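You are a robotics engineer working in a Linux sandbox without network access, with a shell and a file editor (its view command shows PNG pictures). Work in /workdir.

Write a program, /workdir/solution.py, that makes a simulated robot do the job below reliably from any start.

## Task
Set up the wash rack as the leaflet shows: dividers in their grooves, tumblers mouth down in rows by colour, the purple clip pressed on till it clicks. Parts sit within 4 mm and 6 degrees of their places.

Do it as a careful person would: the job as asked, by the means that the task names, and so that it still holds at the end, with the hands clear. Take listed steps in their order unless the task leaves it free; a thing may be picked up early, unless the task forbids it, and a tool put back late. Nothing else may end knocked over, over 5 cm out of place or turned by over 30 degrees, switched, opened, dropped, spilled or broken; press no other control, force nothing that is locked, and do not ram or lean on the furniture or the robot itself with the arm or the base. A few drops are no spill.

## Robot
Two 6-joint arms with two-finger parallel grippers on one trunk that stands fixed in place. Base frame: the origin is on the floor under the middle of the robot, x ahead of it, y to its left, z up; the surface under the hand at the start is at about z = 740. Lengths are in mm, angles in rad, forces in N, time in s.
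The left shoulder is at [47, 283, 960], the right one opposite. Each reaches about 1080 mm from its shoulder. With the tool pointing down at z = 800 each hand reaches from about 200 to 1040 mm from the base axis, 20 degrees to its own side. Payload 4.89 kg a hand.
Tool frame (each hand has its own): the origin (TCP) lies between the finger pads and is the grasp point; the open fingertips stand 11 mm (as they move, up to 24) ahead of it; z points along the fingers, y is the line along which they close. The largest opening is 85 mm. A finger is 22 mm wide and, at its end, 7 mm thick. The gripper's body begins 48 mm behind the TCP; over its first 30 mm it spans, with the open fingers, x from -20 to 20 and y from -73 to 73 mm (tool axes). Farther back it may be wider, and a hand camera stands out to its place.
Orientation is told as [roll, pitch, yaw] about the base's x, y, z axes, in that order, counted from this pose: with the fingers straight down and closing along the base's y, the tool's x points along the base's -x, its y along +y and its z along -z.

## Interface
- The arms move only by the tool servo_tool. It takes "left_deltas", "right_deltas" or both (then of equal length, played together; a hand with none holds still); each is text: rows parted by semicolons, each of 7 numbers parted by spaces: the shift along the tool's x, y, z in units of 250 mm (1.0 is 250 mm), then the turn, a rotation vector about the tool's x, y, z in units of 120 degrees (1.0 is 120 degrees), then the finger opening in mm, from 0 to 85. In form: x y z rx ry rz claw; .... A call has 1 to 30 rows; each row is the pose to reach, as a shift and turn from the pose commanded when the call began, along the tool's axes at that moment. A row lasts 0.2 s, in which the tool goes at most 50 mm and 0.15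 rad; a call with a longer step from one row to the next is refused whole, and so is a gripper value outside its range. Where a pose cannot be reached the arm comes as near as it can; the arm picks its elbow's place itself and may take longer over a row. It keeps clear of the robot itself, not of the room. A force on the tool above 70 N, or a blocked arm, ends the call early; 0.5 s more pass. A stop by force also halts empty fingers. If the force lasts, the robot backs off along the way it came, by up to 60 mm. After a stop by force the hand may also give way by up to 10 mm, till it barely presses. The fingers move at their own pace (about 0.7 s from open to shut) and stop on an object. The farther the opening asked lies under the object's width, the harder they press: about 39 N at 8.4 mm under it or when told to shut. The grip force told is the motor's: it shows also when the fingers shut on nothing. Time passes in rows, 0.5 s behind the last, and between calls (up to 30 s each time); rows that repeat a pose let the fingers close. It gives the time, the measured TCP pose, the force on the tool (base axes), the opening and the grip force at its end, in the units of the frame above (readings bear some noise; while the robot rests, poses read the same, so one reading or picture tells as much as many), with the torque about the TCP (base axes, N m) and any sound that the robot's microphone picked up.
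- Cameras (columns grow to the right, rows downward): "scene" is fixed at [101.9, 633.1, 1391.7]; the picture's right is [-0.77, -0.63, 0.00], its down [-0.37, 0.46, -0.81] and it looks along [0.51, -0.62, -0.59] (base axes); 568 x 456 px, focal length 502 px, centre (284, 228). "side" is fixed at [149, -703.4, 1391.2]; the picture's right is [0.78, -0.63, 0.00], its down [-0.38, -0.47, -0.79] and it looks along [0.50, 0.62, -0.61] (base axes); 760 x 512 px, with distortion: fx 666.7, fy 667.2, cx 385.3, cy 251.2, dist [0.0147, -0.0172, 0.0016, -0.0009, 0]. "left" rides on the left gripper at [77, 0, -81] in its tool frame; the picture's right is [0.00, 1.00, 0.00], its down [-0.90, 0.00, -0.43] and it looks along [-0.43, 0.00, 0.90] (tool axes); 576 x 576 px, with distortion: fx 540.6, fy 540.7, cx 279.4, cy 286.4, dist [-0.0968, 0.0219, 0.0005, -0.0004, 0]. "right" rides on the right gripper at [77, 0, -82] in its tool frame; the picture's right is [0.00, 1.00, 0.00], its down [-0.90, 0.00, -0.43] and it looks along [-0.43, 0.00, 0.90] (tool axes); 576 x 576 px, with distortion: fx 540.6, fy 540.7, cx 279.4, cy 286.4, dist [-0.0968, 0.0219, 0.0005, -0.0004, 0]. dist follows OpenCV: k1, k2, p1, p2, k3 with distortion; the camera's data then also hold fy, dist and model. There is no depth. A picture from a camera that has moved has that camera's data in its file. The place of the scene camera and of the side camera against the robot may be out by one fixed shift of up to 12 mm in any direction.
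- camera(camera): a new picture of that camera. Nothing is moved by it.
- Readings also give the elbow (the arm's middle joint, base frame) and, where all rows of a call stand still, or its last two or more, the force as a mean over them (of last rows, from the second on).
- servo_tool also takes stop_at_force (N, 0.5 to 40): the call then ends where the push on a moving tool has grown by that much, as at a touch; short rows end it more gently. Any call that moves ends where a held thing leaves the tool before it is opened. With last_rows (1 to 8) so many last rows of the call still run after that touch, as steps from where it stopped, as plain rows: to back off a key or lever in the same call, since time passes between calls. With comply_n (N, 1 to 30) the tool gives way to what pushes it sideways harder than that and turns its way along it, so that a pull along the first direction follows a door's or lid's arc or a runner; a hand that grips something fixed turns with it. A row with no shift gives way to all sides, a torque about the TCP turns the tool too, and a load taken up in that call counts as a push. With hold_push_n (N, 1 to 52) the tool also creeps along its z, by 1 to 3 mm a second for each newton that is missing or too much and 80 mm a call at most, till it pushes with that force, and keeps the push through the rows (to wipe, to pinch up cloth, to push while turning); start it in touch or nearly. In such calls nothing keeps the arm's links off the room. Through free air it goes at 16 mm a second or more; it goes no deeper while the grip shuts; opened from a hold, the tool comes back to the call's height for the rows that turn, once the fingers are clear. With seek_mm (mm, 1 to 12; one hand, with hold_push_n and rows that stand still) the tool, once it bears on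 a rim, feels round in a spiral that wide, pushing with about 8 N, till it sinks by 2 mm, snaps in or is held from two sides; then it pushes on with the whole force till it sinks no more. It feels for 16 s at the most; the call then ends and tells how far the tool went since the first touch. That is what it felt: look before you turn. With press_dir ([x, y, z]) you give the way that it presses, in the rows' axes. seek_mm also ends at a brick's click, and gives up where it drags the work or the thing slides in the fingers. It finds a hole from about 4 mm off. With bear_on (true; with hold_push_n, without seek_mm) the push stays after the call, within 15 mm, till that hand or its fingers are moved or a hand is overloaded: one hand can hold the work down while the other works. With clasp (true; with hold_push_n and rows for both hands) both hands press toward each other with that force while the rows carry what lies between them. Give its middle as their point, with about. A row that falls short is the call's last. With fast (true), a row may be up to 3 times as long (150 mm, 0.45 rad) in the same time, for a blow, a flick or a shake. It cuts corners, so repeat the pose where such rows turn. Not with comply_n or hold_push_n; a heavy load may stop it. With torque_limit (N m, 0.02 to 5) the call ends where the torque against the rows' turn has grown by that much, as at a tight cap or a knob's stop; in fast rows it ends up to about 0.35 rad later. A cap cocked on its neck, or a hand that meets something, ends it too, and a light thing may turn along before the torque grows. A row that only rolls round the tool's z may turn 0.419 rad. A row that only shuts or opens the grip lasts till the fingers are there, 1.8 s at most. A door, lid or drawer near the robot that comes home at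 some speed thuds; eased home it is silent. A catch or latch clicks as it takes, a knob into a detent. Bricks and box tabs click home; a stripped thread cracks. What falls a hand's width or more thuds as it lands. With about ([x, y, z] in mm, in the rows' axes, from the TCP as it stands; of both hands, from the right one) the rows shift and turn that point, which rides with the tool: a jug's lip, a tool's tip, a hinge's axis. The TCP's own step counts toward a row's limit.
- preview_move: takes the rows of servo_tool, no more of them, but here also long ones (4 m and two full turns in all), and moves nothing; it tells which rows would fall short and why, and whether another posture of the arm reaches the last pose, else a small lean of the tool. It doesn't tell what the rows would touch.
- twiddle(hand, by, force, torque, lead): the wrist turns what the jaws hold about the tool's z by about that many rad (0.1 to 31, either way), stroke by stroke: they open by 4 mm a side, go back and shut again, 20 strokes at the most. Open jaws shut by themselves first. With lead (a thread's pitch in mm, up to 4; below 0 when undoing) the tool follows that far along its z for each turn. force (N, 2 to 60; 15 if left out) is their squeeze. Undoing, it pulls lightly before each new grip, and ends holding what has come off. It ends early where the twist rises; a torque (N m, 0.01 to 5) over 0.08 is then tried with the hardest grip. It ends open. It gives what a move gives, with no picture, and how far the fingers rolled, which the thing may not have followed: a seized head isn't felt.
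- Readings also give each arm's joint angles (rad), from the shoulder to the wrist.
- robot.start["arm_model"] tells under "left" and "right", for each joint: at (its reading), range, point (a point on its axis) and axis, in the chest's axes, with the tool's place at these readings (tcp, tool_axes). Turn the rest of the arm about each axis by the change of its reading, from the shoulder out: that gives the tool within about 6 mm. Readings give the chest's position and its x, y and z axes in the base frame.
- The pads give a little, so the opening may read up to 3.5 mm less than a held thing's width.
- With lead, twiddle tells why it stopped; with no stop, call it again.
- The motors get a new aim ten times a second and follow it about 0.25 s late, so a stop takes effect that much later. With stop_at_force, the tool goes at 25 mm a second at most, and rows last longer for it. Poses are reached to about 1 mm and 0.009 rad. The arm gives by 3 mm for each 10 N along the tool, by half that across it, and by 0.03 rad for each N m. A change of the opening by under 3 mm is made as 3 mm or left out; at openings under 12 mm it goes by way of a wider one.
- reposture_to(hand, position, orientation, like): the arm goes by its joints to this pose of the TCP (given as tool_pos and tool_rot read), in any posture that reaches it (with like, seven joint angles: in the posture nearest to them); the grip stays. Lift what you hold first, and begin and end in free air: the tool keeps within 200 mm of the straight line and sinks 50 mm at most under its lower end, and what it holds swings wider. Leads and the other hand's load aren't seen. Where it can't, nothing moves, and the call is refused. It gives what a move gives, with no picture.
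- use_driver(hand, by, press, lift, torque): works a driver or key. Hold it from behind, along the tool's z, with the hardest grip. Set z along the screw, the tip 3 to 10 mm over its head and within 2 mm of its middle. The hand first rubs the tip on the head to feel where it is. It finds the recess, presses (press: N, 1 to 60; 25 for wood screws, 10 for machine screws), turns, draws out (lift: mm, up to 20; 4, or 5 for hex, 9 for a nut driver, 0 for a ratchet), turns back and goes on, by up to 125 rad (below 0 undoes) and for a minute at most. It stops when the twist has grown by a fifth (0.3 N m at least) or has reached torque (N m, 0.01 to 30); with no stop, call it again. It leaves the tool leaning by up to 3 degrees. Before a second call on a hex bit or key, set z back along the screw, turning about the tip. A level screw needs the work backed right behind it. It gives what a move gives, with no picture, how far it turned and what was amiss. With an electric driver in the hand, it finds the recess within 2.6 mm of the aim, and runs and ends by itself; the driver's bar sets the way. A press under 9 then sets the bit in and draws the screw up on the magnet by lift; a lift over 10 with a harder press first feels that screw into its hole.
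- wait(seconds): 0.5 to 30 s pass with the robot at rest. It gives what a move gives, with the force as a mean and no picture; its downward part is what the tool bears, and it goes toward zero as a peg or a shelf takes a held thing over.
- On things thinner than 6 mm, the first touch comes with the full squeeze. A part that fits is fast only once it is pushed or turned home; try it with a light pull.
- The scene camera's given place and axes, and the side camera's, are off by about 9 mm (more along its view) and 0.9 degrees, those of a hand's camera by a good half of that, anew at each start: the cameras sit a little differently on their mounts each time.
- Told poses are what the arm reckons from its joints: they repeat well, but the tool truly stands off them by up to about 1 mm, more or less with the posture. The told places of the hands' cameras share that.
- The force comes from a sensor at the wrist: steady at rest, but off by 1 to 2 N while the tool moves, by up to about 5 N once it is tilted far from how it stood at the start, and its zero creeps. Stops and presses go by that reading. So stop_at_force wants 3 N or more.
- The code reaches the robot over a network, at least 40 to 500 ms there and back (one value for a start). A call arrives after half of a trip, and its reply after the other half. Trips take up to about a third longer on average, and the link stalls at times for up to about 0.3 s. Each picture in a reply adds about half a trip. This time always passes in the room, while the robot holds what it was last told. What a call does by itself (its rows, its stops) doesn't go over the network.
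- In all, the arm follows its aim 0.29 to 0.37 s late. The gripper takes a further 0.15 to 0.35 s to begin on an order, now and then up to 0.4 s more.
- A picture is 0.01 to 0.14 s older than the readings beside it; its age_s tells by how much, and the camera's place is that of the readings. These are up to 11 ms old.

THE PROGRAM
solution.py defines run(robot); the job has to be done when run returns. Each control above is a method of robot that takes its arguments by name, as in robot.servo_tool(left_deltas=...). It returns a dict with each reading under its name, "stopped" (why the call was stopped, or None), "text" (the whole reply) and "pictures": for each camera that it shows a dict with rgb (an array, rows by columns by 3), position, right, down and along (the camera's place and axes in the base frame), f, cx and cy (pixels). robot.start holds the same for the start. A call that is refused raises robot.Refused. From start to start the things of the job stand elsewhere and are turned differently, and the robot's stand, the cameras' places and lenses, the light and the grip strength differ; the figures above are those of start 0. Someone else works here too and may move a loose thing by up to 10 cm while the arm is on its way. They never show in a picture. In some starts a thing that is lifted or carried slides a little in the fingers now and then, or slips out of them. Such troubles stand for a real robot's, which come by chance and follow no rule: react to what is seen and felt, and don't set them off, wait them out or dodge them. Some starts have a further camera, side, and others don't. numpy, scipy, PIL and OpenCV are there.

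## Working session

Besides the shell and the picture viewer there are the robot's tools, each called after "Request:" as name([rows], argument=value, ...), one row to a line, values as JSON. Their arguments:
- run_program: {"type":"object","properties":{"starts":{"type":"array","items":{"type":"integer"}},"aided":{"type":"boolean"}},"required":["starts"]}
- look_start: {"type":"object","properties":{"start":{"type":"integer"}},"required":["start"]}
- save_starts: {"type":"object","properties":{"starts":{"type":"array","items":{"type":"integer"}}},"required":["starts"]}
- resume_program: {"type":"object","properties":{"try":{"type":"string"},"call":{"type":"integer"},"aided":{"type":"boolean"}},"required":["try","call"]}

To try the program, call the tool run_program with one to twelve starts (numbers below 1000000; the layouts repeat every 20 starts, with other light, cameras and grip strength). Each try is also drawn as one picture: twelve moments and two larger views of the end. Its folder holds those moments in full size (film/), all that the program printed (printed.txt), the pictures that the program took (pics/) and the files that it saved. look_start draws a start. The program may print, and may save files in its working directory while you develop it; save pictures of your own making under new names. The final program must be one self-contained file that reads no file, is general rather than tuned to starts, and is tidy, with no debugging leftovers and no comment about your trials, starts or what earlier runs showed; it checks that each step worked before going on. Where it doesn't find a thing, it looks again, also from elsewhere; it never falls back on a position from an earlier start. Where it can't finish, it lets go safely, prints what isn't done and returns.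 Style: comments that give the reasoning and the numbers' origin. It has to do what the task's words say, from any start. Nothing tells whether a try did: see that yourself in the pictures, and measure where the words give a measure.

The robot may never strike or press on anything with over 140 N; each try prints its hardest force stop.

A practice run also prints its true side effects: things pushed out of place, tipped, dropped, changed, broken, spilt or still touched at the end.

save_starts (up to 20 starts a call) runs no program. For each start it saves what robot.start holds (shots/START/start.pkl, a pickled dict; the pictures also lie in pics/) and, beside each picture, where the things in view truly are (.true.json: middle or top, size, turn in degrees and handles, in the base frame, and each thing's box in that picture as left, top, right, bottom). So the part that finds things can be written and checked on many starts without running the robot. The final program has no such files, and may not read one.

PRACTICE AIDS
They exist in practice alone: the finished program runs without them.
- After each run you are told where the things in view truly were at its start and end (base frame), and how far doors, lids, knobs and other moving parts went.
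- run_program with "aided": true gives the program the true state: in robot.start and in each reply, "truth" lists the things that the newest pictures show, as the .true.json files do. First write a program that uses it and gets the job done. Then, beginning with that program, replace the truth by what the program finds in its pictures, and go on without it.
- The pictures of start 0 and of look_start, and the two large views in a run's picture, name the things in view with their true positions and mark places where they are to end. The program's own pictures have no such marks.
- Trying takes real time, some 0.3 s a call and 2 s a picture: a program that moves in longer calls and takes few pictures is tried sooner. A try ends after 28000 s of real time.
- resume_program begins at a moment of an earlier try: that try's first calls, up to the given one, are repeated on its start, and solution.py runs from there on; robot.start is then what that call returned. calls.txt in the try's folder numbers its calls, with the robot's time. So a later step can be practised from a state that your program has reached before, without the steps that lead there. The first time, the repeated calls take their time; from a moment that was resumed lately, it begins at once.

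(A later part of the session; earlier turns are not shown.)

```bash
cd /workdir; cat src/c_motion.py; cat src/d_job.py
```

```text
UPPER_AND_FOREARM, WRIST_ASIDE, WRIST_LINK, WRIST_TO_TCP = 817.0, 134.0, 100.0, 242.0
SPIN_LIMIT = 3.054 - 0.1
CLEAR_HEIGHT = 108.0


class Trouble(Exception):
    """A step did not go as planned; the step is begun anew from a fresh look."""


@functools.lru_cache
def hand_points(opening):
    """The hand as points in the tool frame, and the room to leave around each."""
    inner, tip = opening / 2, tip_reach(opening)
    boxes = [((63, -15, -115), (98, 15, -83), 5), ((-55, -20, -120), (-30, 20, -82), 5),
             ((-20, -45, -100), (20, 45, -48), 3), ((-30, -30, -190), (30, 30, -100), 10)]
    for side in (-1, 1):
        boxes += [((-11, side * inner, tip - 6), (11, side * (inner + 7), tip), 0),
                  ((-11, side * inner, tip - 38), (11, side * (inner + 12), tip - 6), 0),
                  ((-20, side * inner, -80), (20, side * (inner / 2 + 52), tip - 44), 2)]
    points = [(*point, pad) for low, high, pad in boxes
              for point in itertools.product(*(np.linspace(a, b, 2 + int(abs(b - a) / 15)) for a, b in zip(low, high)))]
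    return np.array(points)[:, :3], np.array(points)[:, 3]


class Arm:
    def __init__(self, robot, name):
        self.robot, self.name = robot, name
        self.side = 1 if name == "left" else -1
        self.base = np.add(robot.start["chest position"], robot.start["arm_model"][name]["point"][0])
        self.fix, self.neutral = np.zeros(6), None
        self.opening, self.table, self.load = 85.0, TABLE_GUESS, np.zeros((0, 3))
        self.read(robot.start)

    def read(self, reply):
        self.reply = reply
        self.pose = Pose(reply[self.name + "_tool_pos"],
                         Rotation.from_euler("xyz", reply[self.name + "_tool_rot"]).as_matrix() @ DOWN)
        self.force = np.array(reply[self.name + "_force"], float)
        self.gap = float(reply[self.name + "_finger_gap"])

    def posture(self, pose):
        """For a tool pose: reach to spare (mm), the last joint's angle, the arm's heading and the wrist's joints."""
        z = pose.R[:, 2]
        wrist = pose.p - WRIST_TO_TCP * z
        out = wrist - self.base
        heading = np.arctan2(out[1], out[0]) + self.side * np.arcsin(min(1, WRIST_ASIDE / np.hypot(*out[:2])))
        across = np.array([-np.sin(heading), np.cos(heading), 0])
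        link = unit(np.cross(z, across))
        bend = wrist - WRIST_LINK * link
        end = bend + self.side * WRIST_ASIDE * across
        stretch = np.linalg.norm(end - self.base)
        spare = min(UPPER_AND_FOREARM - stretch, stretch - 220, 1000 * (0.9 - abs(z @ across)))
        spin = np.arctan2(np.cross(link, pose.R[:, 0]) @ z, -link @ pose.R[:, 0])
        return spare, spin, heading, np.array([wrist, bend, end])

    def reaches(self, *poses, spare=8):
        return all(p[0] > spare and abs(p[1]) < SPIN_LIMIT for p in map(self.posture, poses))

    def swing_and_yaw(self, pose):
        """A tool's attitude as a swing from straight down and a yaw, the yaw counted as the last joint winds."""
        z = pose.R[:, 2]
        axis = np.cross(-EZ, z)
        swing = axis / max(np.linalg.norm(axis), 1e-9) * np.arccos(np.clip(-z[2], -1, 1))
        level = Rotation.from_rotvec(-swing).as_matrix() @ pose.R @ DOWN
        _, spin, heading, _ = self.posture(pose)
        yaw = np.arctan2(level[1, 0], level[0, 0])
        return np.r_[swing, yaw + 2 * np.pi * round((spin + heading - yaw) / (2 * np.pi))]

    def line(self, start, goal, step):
        """Poses from start to goal, a row apart, eased at both ends."""
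        a, b = self.swing_and_yaw(start), self.swing_and_yaw(goal)
        rows = max(np.linalg.norm(goal.p - start.p) / step, (np.linalg.norm((b - a)[:3]) + abs(b - a)[3]) / 0.14)
        count = max(1, int(np.ceil(rows)))
        pace = np.ones(count) if count < 2 else np.r_[0.5, np.ones(count - 1), 0.5]
        poses = []
        for share in np.cumsum(pace) / pace.sum():
            mix = a + (b - a) * share
            poses.append(Pose(start.p + (goal.p - start.p) * share,
                              Rotation.from_rotvec(mix[:3]).as_matrix() @ hand_axes(mix[3])))
        return poses

    def play(self, poses, **options):
        """Runs poses as rows, 28 a call; tells why it was stopped, or None."""
        for first in range(0, len(poses), 28):
            back = (poses[first - 1] if first else self.pose).inv()
            rows = []
            for pose in poses[first:first + 28]:
                delta = back * pose
                numbers = [*delta.p / 250, *Rotation.from_matrix(delta.R).as_rotvec() / np.radians(120), self.opening]
                rows.append(" ".join(f"{number:.5f}" for number in numbers))
            self.read(self.robot.servo_tool(**{self.name + "_deltas": "; ".join(rows)}, **options))
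            if self.reply["stopped"]:
                return self.reply["stopped"]
        return None

    def move(self, *goals, step=40):
        """Through free air along straight lines."""
        poses = []
        for goal in goals:
            poses += self.line(poses[-1] if poses else self.pose, goal, step)
        stopped = self.play(poses + poses[-1:])
        if stopped:
            raise Trouble(f"{self.name} hand: {stopped}")
        if self.pose.gap_to(goals[-1])[0] > 12:
            raise Trouble(f"{self.name} hand fell short of its goal")

    def settle(self, goal):
        """Moves there and trims what the first move leaves over."""
        for _ in range(3):
            self.move(goal)
            distance, angle = self.pose.gap_to(goal)
            if distance < 0.5 and angle < 0.005:
                break

    def feel(self, goal, force, step=5, **options):
        """Goes slowly towards the goal; tells whether it was stopped by a touch."""
        stopped = self.play(self.line(self.pose, goal, step), stop_at_force=force, **options)
        return stopped is not None

    def grip(self, opening):
        self.opening = float(opening)
        self.play([self.pose] * 3)

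    def look(self, anchored=True):
        picture = self.robot.camera(camera=self.name)["pictures"][self.name]
        view = View(picture, self.neutral, self.fix, self.gap)
        if anchored:
            view.told = view.told.shifted(self.pose.p - view.tool.p)
            view.correct(self.fix)
        return view

    def eye_pose(self, target, distance, axes):
        """The tool pose with these axes at which the camera has the target in the middle of its picture."""
        return Pose(target - axes @ (MOUNT.p + distance * MOUNT.R[:, 2]), axes)

    def viewpoint(self, target, distance, yaw):
        """As eye_pose for a hand pointing down, but leant outwards as far as the arm's reach asks for."""
        out = unit((target - self.base) * [1, 1, 0])
        for lean in np.radians(np.arange(0, 50, 5)):
            pose = self.eye_pose(target, distance, turn(np.cross(out, EZ), lean) @ hand_axes(yaw))
            if self.reaches(pose, spare=15):
                return pose
        return None

    def heading_to(self, point):
        return self.posture(Pose(point, DOWN))[2]


    def travel(self, goal):
        """Up to where hand and load clear all that stands on the table, across, and down to the goal."""
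        points = np.vstack([hand_points(round(self.opening))[0], self.load])
        hanging = max(-(points @ pose.R[2]).min() for pose in [self.pose, *self.line(self.pose, goal, 100)])
        safe = self.table + CLEAR_HEIGHT + hanging
        stops = [Pose([*pose.p[:2], safe], pose.R) for pose in (self.pose, goal) if pose.p[2] < safe]
        self.move(*stops, goal)

    def strain(self, pose, opening, blocks):
        """How awkward a working pose is; infinite where it is out of reach or the hand would touch something."""
        if not self.reaches(pose, pose.shifted(110 * EZ)):
            return np.inf
        _, spin, heading, joints = self.posture(pose)
        points, pads = hand_points(opening)
        points, pads = np.vstack([pose(points), joints]), np.r_[pads, 65, 65, 65]
        room = np.array([(block.distance(points) - pads).min() for block in blocks])
        if (points[:, 2] - pads).min() < self.table or room.min(initial=1) < 1:
            return np.inf
        z = pose.R[:, 2]
        inward = max(0, -z[0] * np.cos(heading) - z[1] * np.sin(heading))
        return np.inf if inward > 0.45 else (spin / np.pi) ** 2 + 6 * (1 + z[2]) + 4 * inward + 3 * np.exp(-room / 4).sum()

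    def plan(self, part, pose, goals, blocks, lift=0):
        """The grasp and the goal with which a part is most easily taken and set down; None if there is no way."""
        picks = sorted(((self.strain(pose * grasp, part.wide_open, blocks), grasp) for grasp in part.grasps(pose)),
                       key=lambda pick: pick[0])
        least, best = np.inf, None
        for cost, grasp in picks:
            if cost >= least:
                break
            for goal in goals:
                total = cost + self.strain((goal * grasp).shifted(lift * EZ), part.let_go, blocks)
                if total < least:
                    least, best = total, (grasp, goal, total)
        return best


CELL = 70.0
SLOTS = ([("blue", Pose((0, y, RACK_FLOOR))) for y in (-GROOVE, GROOVE)]
         + [("yellow", Pose((x, 0, RACK_FLOOR), turn(EZ, np.pi / 2))) for x in (-GROOVE, GROOVE)])
CLIP_HOME = Pose((RACK_HALF - RACK_WALL / 2, 0, RACK_HEIGHT))
ROWS = (("red", -CELL), ("green", 0.0), ("orange", CELL))


class Job:
    def __init__(self, robot):
        self.robot = robot
        self.left, self.right = Arm(robot, "left"), Arm(robot, "right")
        self.rack = None
        self.stand, self.tumblers, self.placed = [], [], []

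    def park(self, arm):
        arm.travel(Pose((450, 500 * arm.side, 1100), DOWN))

    def blocks(self, but=None):
        standing = [pose for _, pose in self.tumblers if pose is not but] + [self.rack * cell for cell in self.placed]
        return ([Block(self.rack, (RACK_HALF, RACK_HALF), 0, RACK_HEIGHT)] + self.stand
                + [Block(pose, (0, 0), 24, TUMBLER_HEIGHT) for pose in standing])

    def survey(self):
        left, right = self.left, self.right
        right.travel(Pose((530, -330, 1220), DOWN))
        view = right.look()
        right.neutral, right.fix = view.neutral, match_fingers([view])[0]
        self.park(right)
        left.travel(Pose((580, 60, 1220), DOWN))
        view = left.look()
        left.neutral, left.fix = view.neutral, match_fingers([view])[0]
        view.correct(left.fix)
        self.rack, agree = find_rack(view, left.table, (720, 40), 220, True)
        left.travel(left.viewpoint(self.rack(30 * EZ), 400, 0))
        self.rack, agree = find_rack(left.look(), left.table, self.rack.p, 90, True)
        dbg('rack', self.rack.p, agree)
        views = self.calibrate(left)
        scores = nub_scores(self.rack, views)
        dbg('nubs', scores)
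        self.rack = self.rack * spins(4)[scores.argmax()]
        self.park(left)
        self.calibrate(right)
        self.find_tumblers()
        self.park(right)

    def calibrate(self, arm):
        heading, views = arm.heading_to(self.rack.p), []
        for distance, yaw in ((350, 0), (330, 1.4), (220, 0.5), (330, -1.4)):
            arm.travel(arm.viewpoint(self.rack(30 * EZ), distance, heading + yaw))
            views.append(arm.look(anchored=False))
        found = calibrate(views, self.rack)
        if found is None:
            raise Trouble("the camera could not be calibrated on the rack")
        arm.fix, self.rack = found
        arm.table = self.rack.p[2]
        dbg('cal', arm.name, arm.fix, self.rack.p)
        return views

    def see_rack(self, arm, yaw=None):
        """Looks at the rack from above and renews its pose; gives the picture."""
        for distance, swing in ((330, 0), (430, 0), (330, 0), (400, 0.8), (400, -0.8), (330, 0)):
            heading = arm.heading_to(self.rack.p)
            prior = Pose([*self.rack.p[:2], arm.table], self.rack.R)
            pose = arm.viewpoint(prior(30 * EZ), distance, (heading if yaw is None else yaw) + swing)
            arm.travel(pose or arm.viewpoint(prior(30 * EZ), distance, heading + swing))
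            view = arm.look()
            rack, agree = fit_rack(prior, view)
            if agree < 0.8:
                rack, agree = max((rack, agree), find_rack(view, arm.table, prior.p, 130), key=lambda fit: fit[1])
            dbg('see_rack', rack.p, np.degrees(np.arctan2(rack.R[1, 0], rack.R[0, 0])), agree)
            if agree > 0.6:
                self.rack = facing_like(rack, prior)
                if self.rack.gap_to(prior)[0] < 25:
                    return view
        raise Trouble("the rack was not found")

    def find_tumblers(self):
        arm, fits = self.right, []
        for y in (-170, -330):
            arm.travel(Pose((self.rack.p[0] - 170, self.rack.p[1] + y, 1200), DOWN))
            view = arm.look()
            for colour, _ in ROWS:
                for pose, agree in standing_tumblers(Tumbler(colour), view, arm.table):
                    if np.abs(self.rack.inv()(pose.p)[:2]).max() > RACK_HALF:
                        pose.colour = colour
                        fits.append((pose, agree))
        self.tumblers = [(pose.colour, pose) for pose, _ in distinct(fits, 45)]
        dbg('tumblers', [(c, p.p[:2].round()) for c, p in self.tumblers])

    def take(self, arm, part, pose, grasp, rise):
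        """Goes down onto a part from just above it, grips it and lifts it; gives its pose in the tool frame."""
        target = pose * grasp
        arm.settle(target.shifted(rise * EZ))
        if arm.feel(target, 5):
            arm.move(target.shifted(60 * EZ))
            raise Trouble("the open hand touched something")
        arm.grip(0)
        if not part.width - 3.6 < arm.gap < part.width + 3:
            arm.grip(part.wide_open)
            arm.move(target.shifted(60 * EZ))
            raise Trouble("the part is not between the fingers")
        held = arm.pose.inv() * pose
        held.p[1] = grasp.inv().p[1]
        arm.load = held(np.vstack(part.solid))
        arm.look()
        arm.move(target.shifted(30 * EZ), step=12)
        return held

    def release(self, arm, part):
        arm.grip(part.let_go)
        arm.load = np.zeros((0, 3))
        arm.move(arm.pose.shifted(45 * EZ), step=15)

    def in_hand(self, arm, part, held, view):
        pose, agree = fit_part(part, view.tool * held, [view], [6, 0.5, 6, 10, 150, 10], axes=view.tool.R)
        seen = view.tool.inv() * pose
        dbg('in hand', seen.p - held.p, np.degrees(Rotation.from_matrix(seen.R @ held.R.T).as_rotvec()), agree)
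        return seen

    def set_divider(self, colour, slot):
        arm, part = self.left, Divider(colour)
        arm.opening = part.wide_open
        arm.travel(Pose((self.rack.p[0] - 130, self.rack.p[1] + 260, 1150), DOWN))
        fits = standing_dividers(part, arm.look(), arm.table + STAND_FLOOR)
        fits = [pose for pose, _ in fits if np.abs(self.rack.inv()(pose.p)[:2]).max() > RACK_HALF]
        if not fits:
            raise Trouble(f"no {colour} divider in sight")
        pose = fits[0]
        grasp, goal, _ = arm.plan(part, pose, [self.rack * slot * spin for spin in part.symmetry], [])
        slot = self.rack.inv() * goal
        target = pose * grasp
        arm.travel(Pose(target([40, 0, -160]), target.R))
        pose, agree = fit_part(part, pose, [arm.look()], [10, 10, 1, 0, 0, 100], keep=above(40), axes=pose.R)
        dbg('divider', pose.p, agree)
        if agree < 0.6:
            raise Trouble("the divider is not where it was")
        self.stand.append(Block(pose.shifted(-STAND_FLOOR * EZ), (DIVIDER_HALF, 28), 0, 25))
        arm.move((pose * grasp).shifted(60 * EZ))
        held = self.take(arm, part, pose, grasp, 35)
        place = self.rack * slot * held.inv()
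        self.see_rack(arm, arm.swing_and_yaw(place)[3])
        place = self.rack * slot * held.inv()
        arm.travel(place.shifted(70 * EZ))
        arm.settle(place.shifted(62 * EZ))
        arm.look()
        touched = arm.feel(place.shifted(-2 * EZ), 6, 4)
        dbg('seat', touched, arm.pose.p - place.p)
        self.release(arm, part)
        view = self.see_rack(arm)
        pose, agree = fit_part(part, self.rack * slot, [view], [3, 3, 3, 0, 0, 0], (3, 2), above(40), self.rack.R)
        dbg('placed', self.rack.inv()(pose.p), agree)

    def see_clip(self, part):
        arm = self.left
        arm.travel(Pose((self.rack.p[0] - 200, self.rack.p[1] + 230, 1150), DOWN))
        fits = resting_poses(part, [arm.look()], arm.table)
        if not fits:
            raise Trouble("no clip in sight")
        spot, views = fits[0][0].p, []
        for yaw in (-0.8, 0.8):
            arm.travel(arm.eye_pose(spot, 215, hand_axes(arm.heading_to(spot) + yaw, 0.25)))
            views.append(arm.look())
        fits = resting_poses(part, views, arm.table)
        dbg('clip', [(p.p.round(1), p.R[:, 2].round(2), round(a, 2)) for p, a in fits[:4]])
        return fits[0][0]

    def set_clip(self):
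        arm, part = self.left, Clip("purple")
        arm.opening = part.wide_open
        pose = self.see_clip(part)
        homes = [self.rack * CLIP_HOME * spin for spin in part.symmetry]
        plan = arm.plan(part, pose, homes, self.blocks(), 6)
        if plan is None or plan[2] > 8:
            options = []
            for spin in spins(24):
                turned = Pose(pose.p, spin.R @ pose.R)
                later = arm.plan(part, turned, homes, self.blocks(), 6)
                first = later and arm.plan(part, pose, [turned], self.blocks(), 0.1)
                if first:
                    options.append((later[2] + 0.3 * first[2], first))
            dbg('turn', plan and plan[2], [round(o[0], 1) for o in options])
            cost, (grasp, turned, _) = min(options, key=lambda option: option[0])
            arm.travel((pose * grasp).shifted(40 * EZ))
            held = self.take(arm, part, pose, grasp, 15)
            place = turned * held.inv()
            arm.move(place.shifted(30 * EZ))
            arm.settle(place.shifted(8 * EZ))
            arm.feel(place.shifted(-0.5 * EZ), 4, 2)
            self.release(arm, part)
            arm.opening = part.wide_open
            pose = self.see_clip(part)
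            plan = arm.plan(part, pose, homes, self.blocks(), 6)
        grasp, goal, cost = plan
        dbg('plan', cost, (pose * grasp).R[:, 2], (goal * grasp).R[:, 2])
        home = self.rack.inv() * goal
        arm.travel((pose * grasp).shifted(35 * EZ))
        pose2, agree = fit_part(part, pose, [arm.look()], [5, 5, 1, 0, 0, 50], (5, 3, 1.5))
        dbg('clip again', pose2.p - pose.p, agree)
        held = self.take(arm, part, pose2, grasp, 15)
        self.see_rack(arm)
        place = self.rack * home * held.inv()
        arm.travel(place.shifted(45 * EZ))
        view = arm.look()
        held = self.in_hand(arm, part, held, view)
        rack, agree = fit_rack(self.rack, view, (2, 1.5, 1.2))
        dbg('rack close', self.rack.inv()(rack.p), agree)
        place = self.rack * home * held.inv()
        arm.settle(place.shifted(27 * EZ))
        arm.look()
        touched = arm.feel(place.shifted(6 * EZ), 8, 2)
        dbg('seat', touched, arm.pose.p - place.p)
        arm.look()
        self.release(arm, part)
        arm.grip(0)
        top = self.rack(CLIP_HOME(CLIP_HALF * EZ))
        out = unit((top - arm.base) * [1, 1, 0])
        poses = [Pose(top - 24.2 * axes[:, 2], axes) for lean in np.radians([0, 8, 16, 24]) for spin in spins(4)
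                 for axes in [turn(np.cross(out, EZ), lean) @ self.rack.R @ spin.R @ DOWN]]
        press = min(poses, key=lambda pose: arm.strain(pose, 0, self.blocks()))
        arm.travel(press.shifted(25 * EZ))
        arm.settle(press.shifted(20 * EZ))
        arm.feel(press.shifted(-15 * EZ), 38, 2)
        dbg('pressed', arm.pose.p - press.p)
        arm.move(press.shifted(40 * EZ))
        arm.opening = 85
        view = self.see_rack(arm)
        pose, agree = fit_part(part, self.rack * home, [view], [3, 3, 3, 0, 0, 0], (3, 2), above(0), self.rack.R)
        dbg('placed', self.rack.inv()(pose.p), agree)

    def set_tumbler(self, colour, cell):
        arm, part = self.right, Tumbler(colour)
        arm.opening = part.wide_open
        self.find_tumblers()
        goals = [self.rack * cell * spin for spin in part.symmetry]
        plans = [(plan, pose) for own, pose in self.tumblers if own == colour
                 for plan in [arm.plan(part, pose, goals, self.blocks(pose))] if plan]
        if not plans:
            raise Trouble(f"no {colour} tumbler within reach")
        (grasp, goal, cost), pose = min(plans, key=lambda item: item[0][2])
        dbg('plan', cost, (pose * grasp).R[:, 2], (goal * grasp).R[:, 2])
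        cell = self.rack.inv() * goal
        arm.travel((pose * grasp).shifted(60 * EZ))
        pose2, agree = fit_part(part, pose, [arm.look()], [10, 10, 1, 0, 0, 0])
        dbg('tumbler again', pose2.p - pose.p, agree)
        if agree < 0.6:
            raise Trouble("the tumbler is not where it was")
        held = self.take(arm, part, pose2, grasp, 32)
        place = self.rack * cell * held.inv()
        self.see_rack(arm, arm.swing_and_yaw(place)[3])
        place = self.rack * cell * held.inv()
        arm.travel(place.shifted(100 * EZ))
        view = arm.look()
        held = self.in_hand(arm, part, held, view)
        place = self.rack * cell * held.inv()
        arm.settle(place.shifted(85 * EZ))
        touched = arm.feel(place.shifted(-2 * EZ), 4)
        dbg('seat', touched, arm.pose.p - place.p)
        self.release(arm, part)
        self.placed.append(cell)
        view = self.see_rack(arm)
        pose, agree = fit_part(part, self.rack * cell, [view], [5, 5, 0, 0, 0, 0], (5, 3, 2), above(70), self.rack.R)
        dbg('placed', self.rack.inv()(pose.p), agree)


def run(robot):
    job = Job(robot)
    job.survey()
    for colour, slot in SLOTS:
        job.set_divider(colour, slot)
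    job.set_clip()
    job.park(job.left)
    for colour, x in ROWS:
        for y in (-CELL, 0, CELL):
            job.set_tumbler(colour, Pose((x - 1.3 * (x > 0 and y == 0), y, RACK_FLOOR)))
    job.park(job.right)
```

```bash
cd /workdir; cat build.py tmp/hook.py tmp/lib.py tmp/p.py tmp/t14.py tmp/t7.py tmp/x2.py
```

```text
import sys,glob
# build.py [final | extra.py]
src=''.join(open(f).read() for f in sorted(glob.glob('/workdir/src/*.py')))
if sys.argv[1:]!=['final']:
    src+='\n\n'+''.join(open(f).read() for f in sys.argv[1:])+open('/workdir/tmp/hook.py').read()
open('/workdir/solution.py','w').write(src)

import pickle, traceback
np.set_printoptions(precision=2, suppress=True, linewidth=170)
_run = run
LOG = []
class _Spy:
    def __init__(s, robot):
        s._r = robot; s.start = dict(robot.start, arm_model={'left':{'point':[[60,420,0]]},'right':{'point':[[60,-420,0]]}}) if 'arm_model' not in robot.start else robot.start; s.Refused = robot.Refused; s.n = 0; s.last = {k: v for k, v in robot.start.items() if k not in ('pictures', 'arm_model')}; s.f = open('trace.txt', 'w'); s.k = 0
    def __getattr__(s, name):
        def call(**kw):
            r = getattr(s._r, name)(**kw); s.n += 1
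            if name == 'camera':
                p = dict(r['pictures'][kw['camera']]); p['rgb'] = cv2.imencode('.png', p['rgb'])[1]
                LOG.append((s.last, p, kw['camera'], s.n)); print(s.n, 'PIC', len(LOG) - 1, kw['camera'], file=s.f)
            elif 'time_s' in r:
                s.last = r; h = 'left' if 'left_deltas' in kw else 'right'
                extra = [l for l in r['text'].split('\n') if not l.startswith(('left_', 'right_', 'time_s', 'chest', 'left joints', 'right joints'))]
                print(s.n, r['time_s'], name[:5], h[0], r[h + '_tool_pos'], r[h + '_tool_rot'], 'F', r[h + '_force'], 'gap', r[h + '_finger_gap'], r[h + '_grasp_force'], {k: v for k, v in kw.items() if 'deltas' not in k} or '', extra or '', file=s.f)
            return r
        return call
def run(robot):
    spy = _Spy(robot)
    global dbg
    def dbg(*a): print('   #', *a, file=spy.f)
    try: _run(spy)
    except Exception: print(traceback.format_exc()[-900:]); print(traceback.format_exc(), file=spy.f)
    spy.f.close(); pickle.dump(LOG, open('log.pkl', 'wb'))
import glob,pickle,time,sys,os,json
for _f in sorted(glob.glob('/workdir/src/*.py')): exec(compile(open(_f).read(),_f,'exec'))
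np.set_printoptions(precision=2,suppress=True,linewidth=170)
def yawof(P): return np.degrees(np.arctan2(P.R[1,0],P.R[0,0]))
def bgr(v,s=1): return cv2.resize(v.rgb[:,:,::-1].astype(np.uint8),None,fx=s,fy=s,interpolation=cv2.INTER_CUBIC)
def dots(im,uv,s=1,c=(0,0,255)):
    for u in uv:
        if abs(u).max()<5000: cv2.circle(im,tuple(np.round(((u+.5)*s-.5)*16).astype(int)),8,c,-1,shift=4)
def mont(ims,cols,out='/workdir/tmp/a.png'):
    ims=list(ims)
    while len(ims)%cols: ims.append(ims[0]*0)
    cv2.imwrite(out,np.vstack([np.hstack(ims[i:i+cols]) for i in range(0,len(ims),cols)]))
def rundir(s,n=None): return sorted(glob.glob(f'/workdir/runs/{"*" if n is None else "%03d"%n}_start{s}'))[-1]
def getlog(s,n=None):
    L=pickle.load(open(rundir(s,n)+'/log.pkl','rb'))
    for e in L: e[1]['rgb']=cv2.imdecode(e[1]['rgb'],1)
    return L
def toolof(e): return Pose(e[0][e[2]+'_tool_pos'],Rotation.from_euler('xyz',e[0][e[2]+'_tool_rot']).as_matrix()@DOWN)
import re
def fixes(s,n):
    t=open(rundir(s,n)+'/trace.txt').read(); out={}
    for m in re.finditer(r'# cal (\w+) \[([^\]]*)\] \[([^\]]*)\]',t): out[m[1]]=(np.array(m[2].split(),float),np.array(m[3].split(),float))
    return out
class Run:
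    def __init__(o,s,n):
        o.L=getlog(s,n); o.f=fixes(s,n); o.neutral={}
        for e in o.L:
            if e[2] not in o.neutral: o.neutral[e[2]]=View(e[1]).neutral
    def view(o,i):
        e=o.L[i]; fix=o.f[e[2]][0] if e[2] in o.f else np.zeros(6)
        v=View(e[1],o.neutral[e[2]],fix,e[0].get(e[2]+'_finger_gap'))
        if e[2] in('left','right'):
            v.told=v.told.shifted(toolof(e).p-v.tool.p); v.correct(fix)
        return v
def ortho(v,frame,xs,ys):
    g=np.dstack(np.meshgrid(xs,ys)+(np.zeros((len(ys),len(xs))),))
    return sample(v.rgb,v.project(frame(g)))[:,:,::-1].clip(0,255).astype(np.uint8).copy()
from lib import *
# p.py start run idx... : montage of logged pictures
s,n=int(sys.argv[1]),int(sys.argv[2]); L=getlog(s,n)
ids=[int(a) for a in sys.argv[3:]]
cols=3 if len(ids) in (3,5,6,9) else min(4,len(ids)); sz=576 if cols<=2 else 480 if cols==3 else 400
ims=[]
for i in ids:
    im=cv2.resize(L[i][1]['rgb'][:,:,::-1].copy(),(sz,sz),interpolation=cv2.INTER_AREA); cv2.putText(im,str(i),(5,22),0,.7,(0,0,255),2); ims.append(im)
mont(ims,cols)
from lib import *
for s,ids in ((1,(38,39)),(4,(38,39)),(2,(38,39))):
    R=Run(s,11)
    if s==2: R.f['left']=(np.array([3.3,.5,-.7,5,3,-7.5]),0)
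    vs=[R.view(i) for i in ids]; P=Clip('purple')
    c=vs[0].on_level(blobs(vs[0],'purple',100)[0].mean(0),760)[0]
    t=time.time(); f=search_pose(P,vs,c); print(s,[(p.p.round(1),p.R[:,2].round(2),round(float(a),2)) for p,a in f],time.time()-t)
V=pickle.load(open(rundir(0,5)+'/views.pkl','rb')); fx=fixes(0,10)['left'][0]
nt=View(V[19][1]).neutral
vs=[View(V[i][1],nt,fx,85) for i in (15,16,17,18)]
for sub in ((0,1,2),(1,3),(0,1,3),(1,2,3)):
    f=search_pose(P,[vs[k] for k in sub],np.array([540,255,760.])); print([(p.p.round(1),p.R[:,2].round(2),round(float(a),2)) for p,a in f[:3]])
from lib import *
ims=[]
for s in range(20):
    V=pickle.load(open(rundir(s,7 if s<10 else 8)+'/views.pkl','rb'))
    vl=View(V[1][1],gap=85); vl.correct(match_fingers([vl])[0])
    vr=View(V[0][1],gap=85); vr.correct(match_fingers([vr])[0])
    t=time.time(); out=[]
    im=bgr(vl); im2=bgr(vr)
    for c in ('blue','yellow'):
        P=Divider(c); f=standing_dividers(P,vl,747.5); out.append([round(float(a),2) for p,a in f])
        for p,a in f: dots(im,vl.project(p(outline(P.solid,p,vl,4)[0])))
    t1=time.time()
    for c in ('red','green','orange'):
        P=Tumbler(c); f=standing_tumblers(P,vr,740); out.append([round(float(a),2) for p,a in f])
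        for p,a in f: dots(im2,vr.project(p(outline(P.solid,p,vr,4)[0])),c=(255,0,0))
    t2=time.time()
    f=resting_poses(Clip('purple'),[vl],740)
    print(s,out,[(round(float(a),2),p.R[2].round().astype(int).tolist()) for p,a in f[:3]],round(t1-t,1),round(t2-t1,1),round(time.time()-t2,1))
def run(robot):
    L,R=Arm(robot,'left'),Arm(robot,'right')
    L.fix=np.array([2.36,-2.94,-1.85,1.91,-2.44,0.01]); R.fix=np.array([1.89,-3.04,-0.68,0.76,1.64,-2.95])
    rack=Pose((749.95,46.87,739.67),turn(EZ,np.radians(-130.33)))
    L.travel(L.viewpoint(rack(30*EZ),330,0)); L.look()
    for d,y,l in ((150,0.87,0),(150,0.87,-.44),(170,.87,.6),(170,-.7,.3)):
        L.travel(L.eye_pose(rack([106,0,62]),d,hand_axes(y,l))); L.look()
    L.travel(L.eye_pose(rack([-103,0,40]),230,hand_axes(.87,.4))); L.look()
    L.opening=30
    for c,p in (('blue',(783.26,350.51)),('yellow',(776.81,400.31))):
        P=Divider(c); L.travel(Pose((620,310,1150),DOWN))
        pose=min((f for f,a in standing_dividers(P,L.look(),747.2)),key=lambda f:np.linalg.norm(f.p[:2]-p))
        g=min((pose*g for g in P.grasps(pose)),key=lambda g:g.R[0,0])
        L.travel(g.shifted(50*EZ)); L.settle(g); L.grip(0); L.move(g.shifted(80*EZ))
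        L.move(Pose((560,100,1000),DOWN))
        for d,l in ((260,0.9),(260,.5)):
            R.travel(R.eye_pose(np.array([560,100,975.]),d,hand_axes(np.pi/2,l))); R.look()
        L.move(g.shifted(80*EZ)); L.settle(g.shifted(25*EZ)); L.feel(g,5); L.grip(30); L.move(g.shifted(80*EZ))
```

```bash
cd /workdir; ls runs; ls runs/011_start4 runs/011_start4/film; cat runs/011_start1/trace.txt | cut -c1-220 | head -120
```

```text
001_start0
003_start0
004_start0
005_start0
006_start0
007_start0
007_start1
007_start2
007_start3
007_start4
007_start5
007_start6
007_start7
007_start8
007_start9
008_start10
008_start11
008_start12
008_start13
008_start14
008_start15
008_start16
008_start17
008_start18
008_start19
009_start0
009_start10
009_start13
009_start15
009_start16
009_start2
009_start3
009_start5
009_start6
009_start9
010_start0
011_start1
011_start2
011_start3
011_start4
012_start4
runs/011_start4:
calls.txt
film
film.png
log.pkl
pics
printed.txt
solution.py
trace.txt

runs/011_start4/film:
00_0s.png
01_31s.png
02_58s.png
03_75s.png
04_98s.png
05_124s.png
06_156s.png
07_196s.png
08_246s.png
09_292s.png
10_362s.png
11_432s.png
1 2.2 servo r [530.2, -330.3, 1219.5] [0.002, 0.0, -0.002] F [0.1, 0.3, -0.4] gap 85.2 0.0  
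2 PIC 0 right
3 4.7 servo r [449.9, -500.1, 1100.5] [0.003, 0.0, -0.002] F [0.5, 0.6, 0.2] gap 85.2 0.1  
4 6.9 servo l [579.7, 59.9, 1219.9] [0.0, 0.001, -0.002] F [0.1, 0.1, 0.0] gap 85.2 0.1  
5 PIC 1 left
6 9.8 servo l [607.9, 11.4, 1045.8] [0.0, 0.001, -0.002] F [-0.3, -0.1, 0.6] gap 85.2 0.1  
7 PIC 2 left
   # rack [709.53   9.41 737.16] 0.945
8 11.9 servo l [641.1, 37.6, 1002.2] [-0.003, -0.005, -0.382] F [-0.3, -0.3, 0.0] gap 85.2 0.0  
9 PIC 3 left
10 15.2 servo l [675.4, -45.8, 982.4] [0.009, -0.005, 1.007] F [-0.5, 0.2, 0.7] gap 85.2 0.0  
11 PIC 4 left
12 17.9 servo l [692.1, 7.4, 884.0] [-0.004, 0.002, 0.114] F [0.1, -0.2, 0.7] gap 85.2 0.0  
13 PIC 5 left
14 22.0 servo l [722.6, 72.8, 983.9] [0.005, -0.002, -1.789] F [-0.3, 0.4, 0.5] gap 85.2 0.0  
15 PIC 6 left
   # cal left [-0.89 -2.86 -6.26 -5.98  7.28 -3.35] [711.23  12.4  739.11]
   # nubs [ 0.21 -0.01  2.39  0.53]
16 26.5 servo l [450.1, 499.5, 1101.2] [0.0, 0.004, -0.002] F [-0.2, -0.1, 0.6] gap 85.2 0.1  
17 30.4 servo r [642.3, -16.4, 1001.1] [-0.002, 0.0, 0.421] F [0.2, -0.3, 0.0] gap 85.2 0.0  
18 PIC 7 right
19 33.7 servo r [726.8, -51.5, 986.2] [0.003, 0.005, 1.808] F [-0.2, 0.0, 0.0] gap 85.2 0.1  
20 PIC 8 right
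21 36.4 servo r [700.0, -1.3, 886.0] [0.001, -0.002, 0.915] F [0.0, 0.1, 0.3] gap 85.2 0.1  
22 PIC 9 right
23 40.5 servo r [675.2, 66.6, 985.6] [0.004, -0.002, -0.984] F [0.0, 0.1, -0.6] gap 85.2 0.1  
24 PIC 10 right
   # cal right [ 0.51 -7.07  2.36 -1.58  4.15 -1.31] [712.27  11.22 738.39]
25 44.3 servo r [542.9, -158.3, 1200.2] [-0.002, 0.007, 0.0] F [-0.1, 0.6, -0.3] gap 85.2 0.1  
26 PIC 11 right
27 46.8 servo r [542.0, -319.0, 1200.0] [-0.002, -0.002, 0.002] F [-0.1, 0.6, -0.2] gap 85.2 0.0  
28 PIC 12 right
   # tumblers [('red', array([ 595., -304.])), ('green', array([ 591., -203.])), ('green', array([ 718., -188.])), ('green', array([ 808., -306.])), ('orange', array([ 802., -405.])), ('red', array([ 583., -429.])), ('or
29 49.3 servo r [449.6, -499.4, 1098.9] [-0.002, -0.004, 0.002] F [0.2, 0.3, 0.5] gap 85.2 0.0  
30 51.9 servo l [582.8, 270.9, 1149.7] [0.004, -0.003, -0.001] F [-0.4, 0.2, 0.3] gap 30.5 0.0  
31 PIC 13 left
32 54.4 servo l [679.4, 361.3, 955.7] [-0.002, -0.004, 0.52] F [-0.3, -0.1, 0.5] gap 30.5 0.0  
33 PIC 14 left
   # divider [713.75 381.07 746.65] 0.8491228070175438
34 56.3 servo l [713.0, 380.8, 856.1] [0.0, 0.0, 0.52] F [0.0, 0.1, 0.5] gap 30.5 0.1  
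35 57.5 servo l [713.7, 381.2, 830.6] [0.0, 0.0, 0.52] F [-0.2, -0.2, 0.2] gap 30.5 0.1  
36 59.8 servo l [713.9, 381.2, 795.9] [0.0, 0.0, 0.52] F [-0.3, 0.1, 0.5] gap 30.5 0.0 {'stop_at_force': 5} 
37 61.6 servo l [713.9, 381.2, 795.9] [0.0, 0.0, 0.52] F [-0.5, 0.2, 0.3] gap 4.1 20.3  
38 PIC 15 left
39 63.5 servo l [713.4, 381.1, 825.9] [0.0, 0.0, 0.52] F [-0.2, 0.2, -0.3] gap 4.1 20.0  
40 67.4 servo l [682.0, -45.9, 986.0] [0.006, 0.009, 1.082] F [-0.2, -0.2, 0.3] gap 4.1 20.4  
41 PIC 16 left
   # see_rack [711.29  11.34 739.11] -118.04804702633827 0.9420289855072463
42 69.5 servo l [682.0, 28.1, 864.3] [-0.002, -0.001, 1.082] F [-0.3, -0.4, 0.5] gap 4.1 20.1  
43 70.7 servo l [681.2, 28.5, 856.1] [-0.003, -0.001, 1.082] F [-0.1, -0.2, 0.4] gap 4.1 20.0  
44 71.8 servo l [680.7, 27.3, 855.8] [-0.002, -0.001, 1.082] F [0.1, -0.1, 0.1] gap 4.1 19.9  
45 73.0 servo l [680.7, 27.4, 855.9] [-0.002, -0.001, 1.082] F [0.1, 0.0, 0.0] gap 4.1 19.7  
46 PIC 17 left
47 74.9 servo l [681.1, 27.7, 845.9] [0.0, 0.0, 1.084] F [-0.1, -0.1, 0.0] gap 4.1 20.2 {'stop_at_force': 6} ["stopped in row 6 (left hand): the force on the tool changed by as much as was asked; the commanded pose now l
   # seat True [ 0.16 -0.04 51.84]
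48 76.6 servo l [681.0, 27.7, 846.1] [0.0, 0.0, 1.084] F [-0.2, -0.1, 0.5] gap 19.9 0.0  
49 78.4 servo l [680.8, 27.5, 891.3] [0.0, 0.0, 1.084] F [-0.1, 0.6, 0.3] gap 19.9 0.1  
50 81.7 servo l [651.2, 35.7, 985.2] [-0.002, 0.0, -0.384] F [0.0, -0.3, -0.3] gap 19.9 0.1  
51 PIC 18 left
   # see_rack [711.21  11.7  739.11] -118.03725302716894 0.9452054794520548
   # placed [  0.  -34.5   5.7] 0.0
52 84.6 servo l [582.3, 270.8, 1151.7] [0.003, 0.002, -0.005] F [0.3, 0.2, 0.7] gap 30.0 0.0  
53 PIC 19 left
54 87.3 servo l [727.8, 274.3, 955.8] [0.0, -0.003, 0.52] F [-0.1, 0.1, 0.2] gap 30.0 0.1  
55 PIC 20 left
   # divider [763.41 294.58 746.69] 0.8771929824561403
56 89.2 servo l [763.1, 294.7, 855.2] [0.002, -0.002, 0.519] F [-0.1, 0.0, 0.6] gap 30.0 0.1  
57 90.4 servo l [763.3, 294.7, 831.5] [0.002, -0.002, 0.519] F [-0.6, 0.2, 0.4] gap 30.0 0.0  
58 91.6 servo l [763.6, 294.6, 830.6] [-0.004, 0.005, 0.518] F [-0.3, 0.1, 0.4] gap 30.0 0.0  
59 92.7 servo l [763.6, 294.5, 830.7] [0.002, -0.002, 0.519] F [-0.5, 0.2, 0.6] gap 30.0 0.0  
60 95.1 servo l [762.9, 294.5, 796.5] [0.002, -0.002, 0.519] F [-0.3, 0.2, 0.1] gap 30.0 0.0 {'stop_at_force': 5} 
61 97.0 servo l [762.9, 294.4, 796.5] [0.002, -0.002, 0.52] F [0.0, -0.1, 0.5] gap 4.1 20.2  
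62 PIC 21 left
63 98.9 servo l [764.0, 294.5, 825.2] [-0.003, 0.005, 0.52] F [0.1, 0.2, -0.2] gap 4.1 20.1  
64 102.6 servo l [680.2, -46.1, 984.8] [0.001, 0.002, 1.079] F [-0.6, 0.3, -0.1] gap 4.1 20.0  
65 PIC 22 left
   # see_rack [711.31  10.99 739.11] -118.05958254329275 0.9117647058823529
66 104.7 servo l [742.0, -4.9, 865.4] [0.002, -0.005, 1.086] F [-0.1, -0.3, 0.0] gap 4.1 20.2  
67 105.9 servo l [741.0, -5.9, 856.4] [0.002, -0.005, 1.086] F [0.0, 0.2, 0.3] gap 4.1 20.1  
68 107.0 servo l [741.0, -5.9, 856.3] [0.002, -0.005, 1.077] F [-0.1, 0.2, 0.1] gap 4.1 20.2  
69 108.2 servo l [742.5, -5.2, 857.0] [0.0, 0.005, 1.086] F [-0.6, -0.5, 0.2] gap 4.1 19.4  
70 PIC 23 left
71 112.7 servo l [742.0, -6.1, 795.0] [0.002, -0.012, 1.081] F [-1.9, 0.1, 5.9] gap 4.1 19.9 {'stop_at_force': 6} 
   # seat False [ 0.41 -0.34  0.38]
72 114.8 servo l [742.0, -6.1, 795.0] [0.0, -0.012, 1.081] F [-0.6, 0.4, 0.5] gap 19.9 0.0  
73 116.6 servo l [742.1, -5.4, 837.7] [0.0, -0.004, 1.08] F [-0.3, 0.0, 0.3] gap 19.9 0.2  
74 120.3 servo l [651.3, 34.8, 985.7] [0.0, 0.005, -0.389] F [0.1, -0.1, 0.3] gap 19.9 0.0  
75 PIC 24 left
   # see_rack [711.16  11.21 739.11] -118.09910387338937 0.9375
   # placed [ 1.21 34.98  6.56] 0.819047619047619
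76 123.2 servo l [580.6, 271.6, 1149.7] [0.002, -0.003, 0.005] F [-0.2, 0.3, 0.5] gap 30.0 0.1  
77 PIC 25 left
78 125.7 servo l [702.3, 315.5, 955.3] [-0.006, 0.002, 0.513] F [-0.9, -0.3, 0.5] gap 30.0 0.1  
79 PIC 26 left
   # divider [738.61 337.77 746.77] 0.9473684210526315
80 127.6 servo l [738.4, 338.1, 855.7] [0.004, -0.001, 0.522] F [0.1, 0.2, 0.6] gap 30.0 0.0  
81 128.7 servo l [738.6, 337.8, 830.9] [0.004, -0.001, 0.522] F [-0.3, 0.2, 0.3] gap 30.0 0.0  
82 131.1 servo l [738.9, 337.9, 796.5] [-0.003, 0.005, 0.522] F [0.5, 0.4, 0.8] gap 30.0 0.2 {'stop_at_force': 5} 
83 132.8 servo l [738.9, 337.9, 796.5] [-0.003, 0.005, 0.522] F [0.5, 0.2, 0.8] gap 4.1 20.4  
84 PIC 27 left
85 134.7 servo l [738.3, 337.1, 825.5] [0.001, -0.002, 0.522] F [-0.2, 0.3, -0.5] gap 4.1 20.1  
86 138.1 servo l [651.7, 42.5, 985.3] [-0.004, -0.002, -0.496] F [0.2, 0.1, -0.3] gap 4.1 19.8  
87 PIC 28 left
   # see_rack [711.28  11.23 739.11] -118.13518491233653 0.9140625
88 140.2 servo l [727.8, 42.8, 864.9] [-0.003, 0.0, -0.485] F [-0.4, 0.1, 0.5] gap 4.1 20.2  
89 141.3 servo l [728.4, 41.1, 856.7] [-0.003, 0.009, -0.485] F [-0.7, 0.4, 0.2] gap 4.1 19.9  
90 142.5 servo l [727.6, 41.5, 856.8] [-0.003, 0.009, -0.494] F [-0.6, 0.1, -0.1] gap 4.1 20.0  
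91 143.7 servo l [727.6, 41.5, 856.7] [-0.003, 0.0, -0.485] F [-0.4, -0.1, -0.1] gap 4.1 20.4  
92 PIC 29 left
93 145.4 servo l [727.7, 42.2, 848.4] [-0.003, 0.0, -0.487] F [-0.6, -0.2, 0.7] gap 4.1 20.1 {'stop_at_force': 6} ["stopped in row 5 (left hand): the force on the tool changed by as much as was asked; the commanded pose 
   # seat True [-0.2   0.57 53.86]
94 147.2 servo l [727.7, 42.2, 848.4] [-0.003, 0.0, -0.485] F [-0.4, -0.4, 0.2] gap 19.9 0.0  
95 148.9 servo l [727.9, 42.2, 893.8] [-0.003, 0.0, -0.485] F [-0.8, 0.5, 0.3] gap 19.9 0.1  
96 150.7 servo l [651.5, 35.0, 985.5] [0.006, 0.003, -0.391] F [0.2, -0.3, 0.2] gap 19.9 0.0  
97 PIC 30 left
   # see_rack [711.27  11.29 739.11] -118.09491978018062 0.9571428571428572
   # placed [-35.3   -0.93   5.89] 0.12121212121212122
98 153.6 servo l [580.3, 271.6, 1149.3] [0.0, -0.002, 0.0] F [0.1, 0.2, 0.0] gap 30.0 0.0  
99 PIC 31 left
100 156.3 servo l [752.9, 230.1, 955.3] [0.0, 0.003, 0.518] F [-0.5, 0.2, 0.3] gap 30.0 0.0  
```

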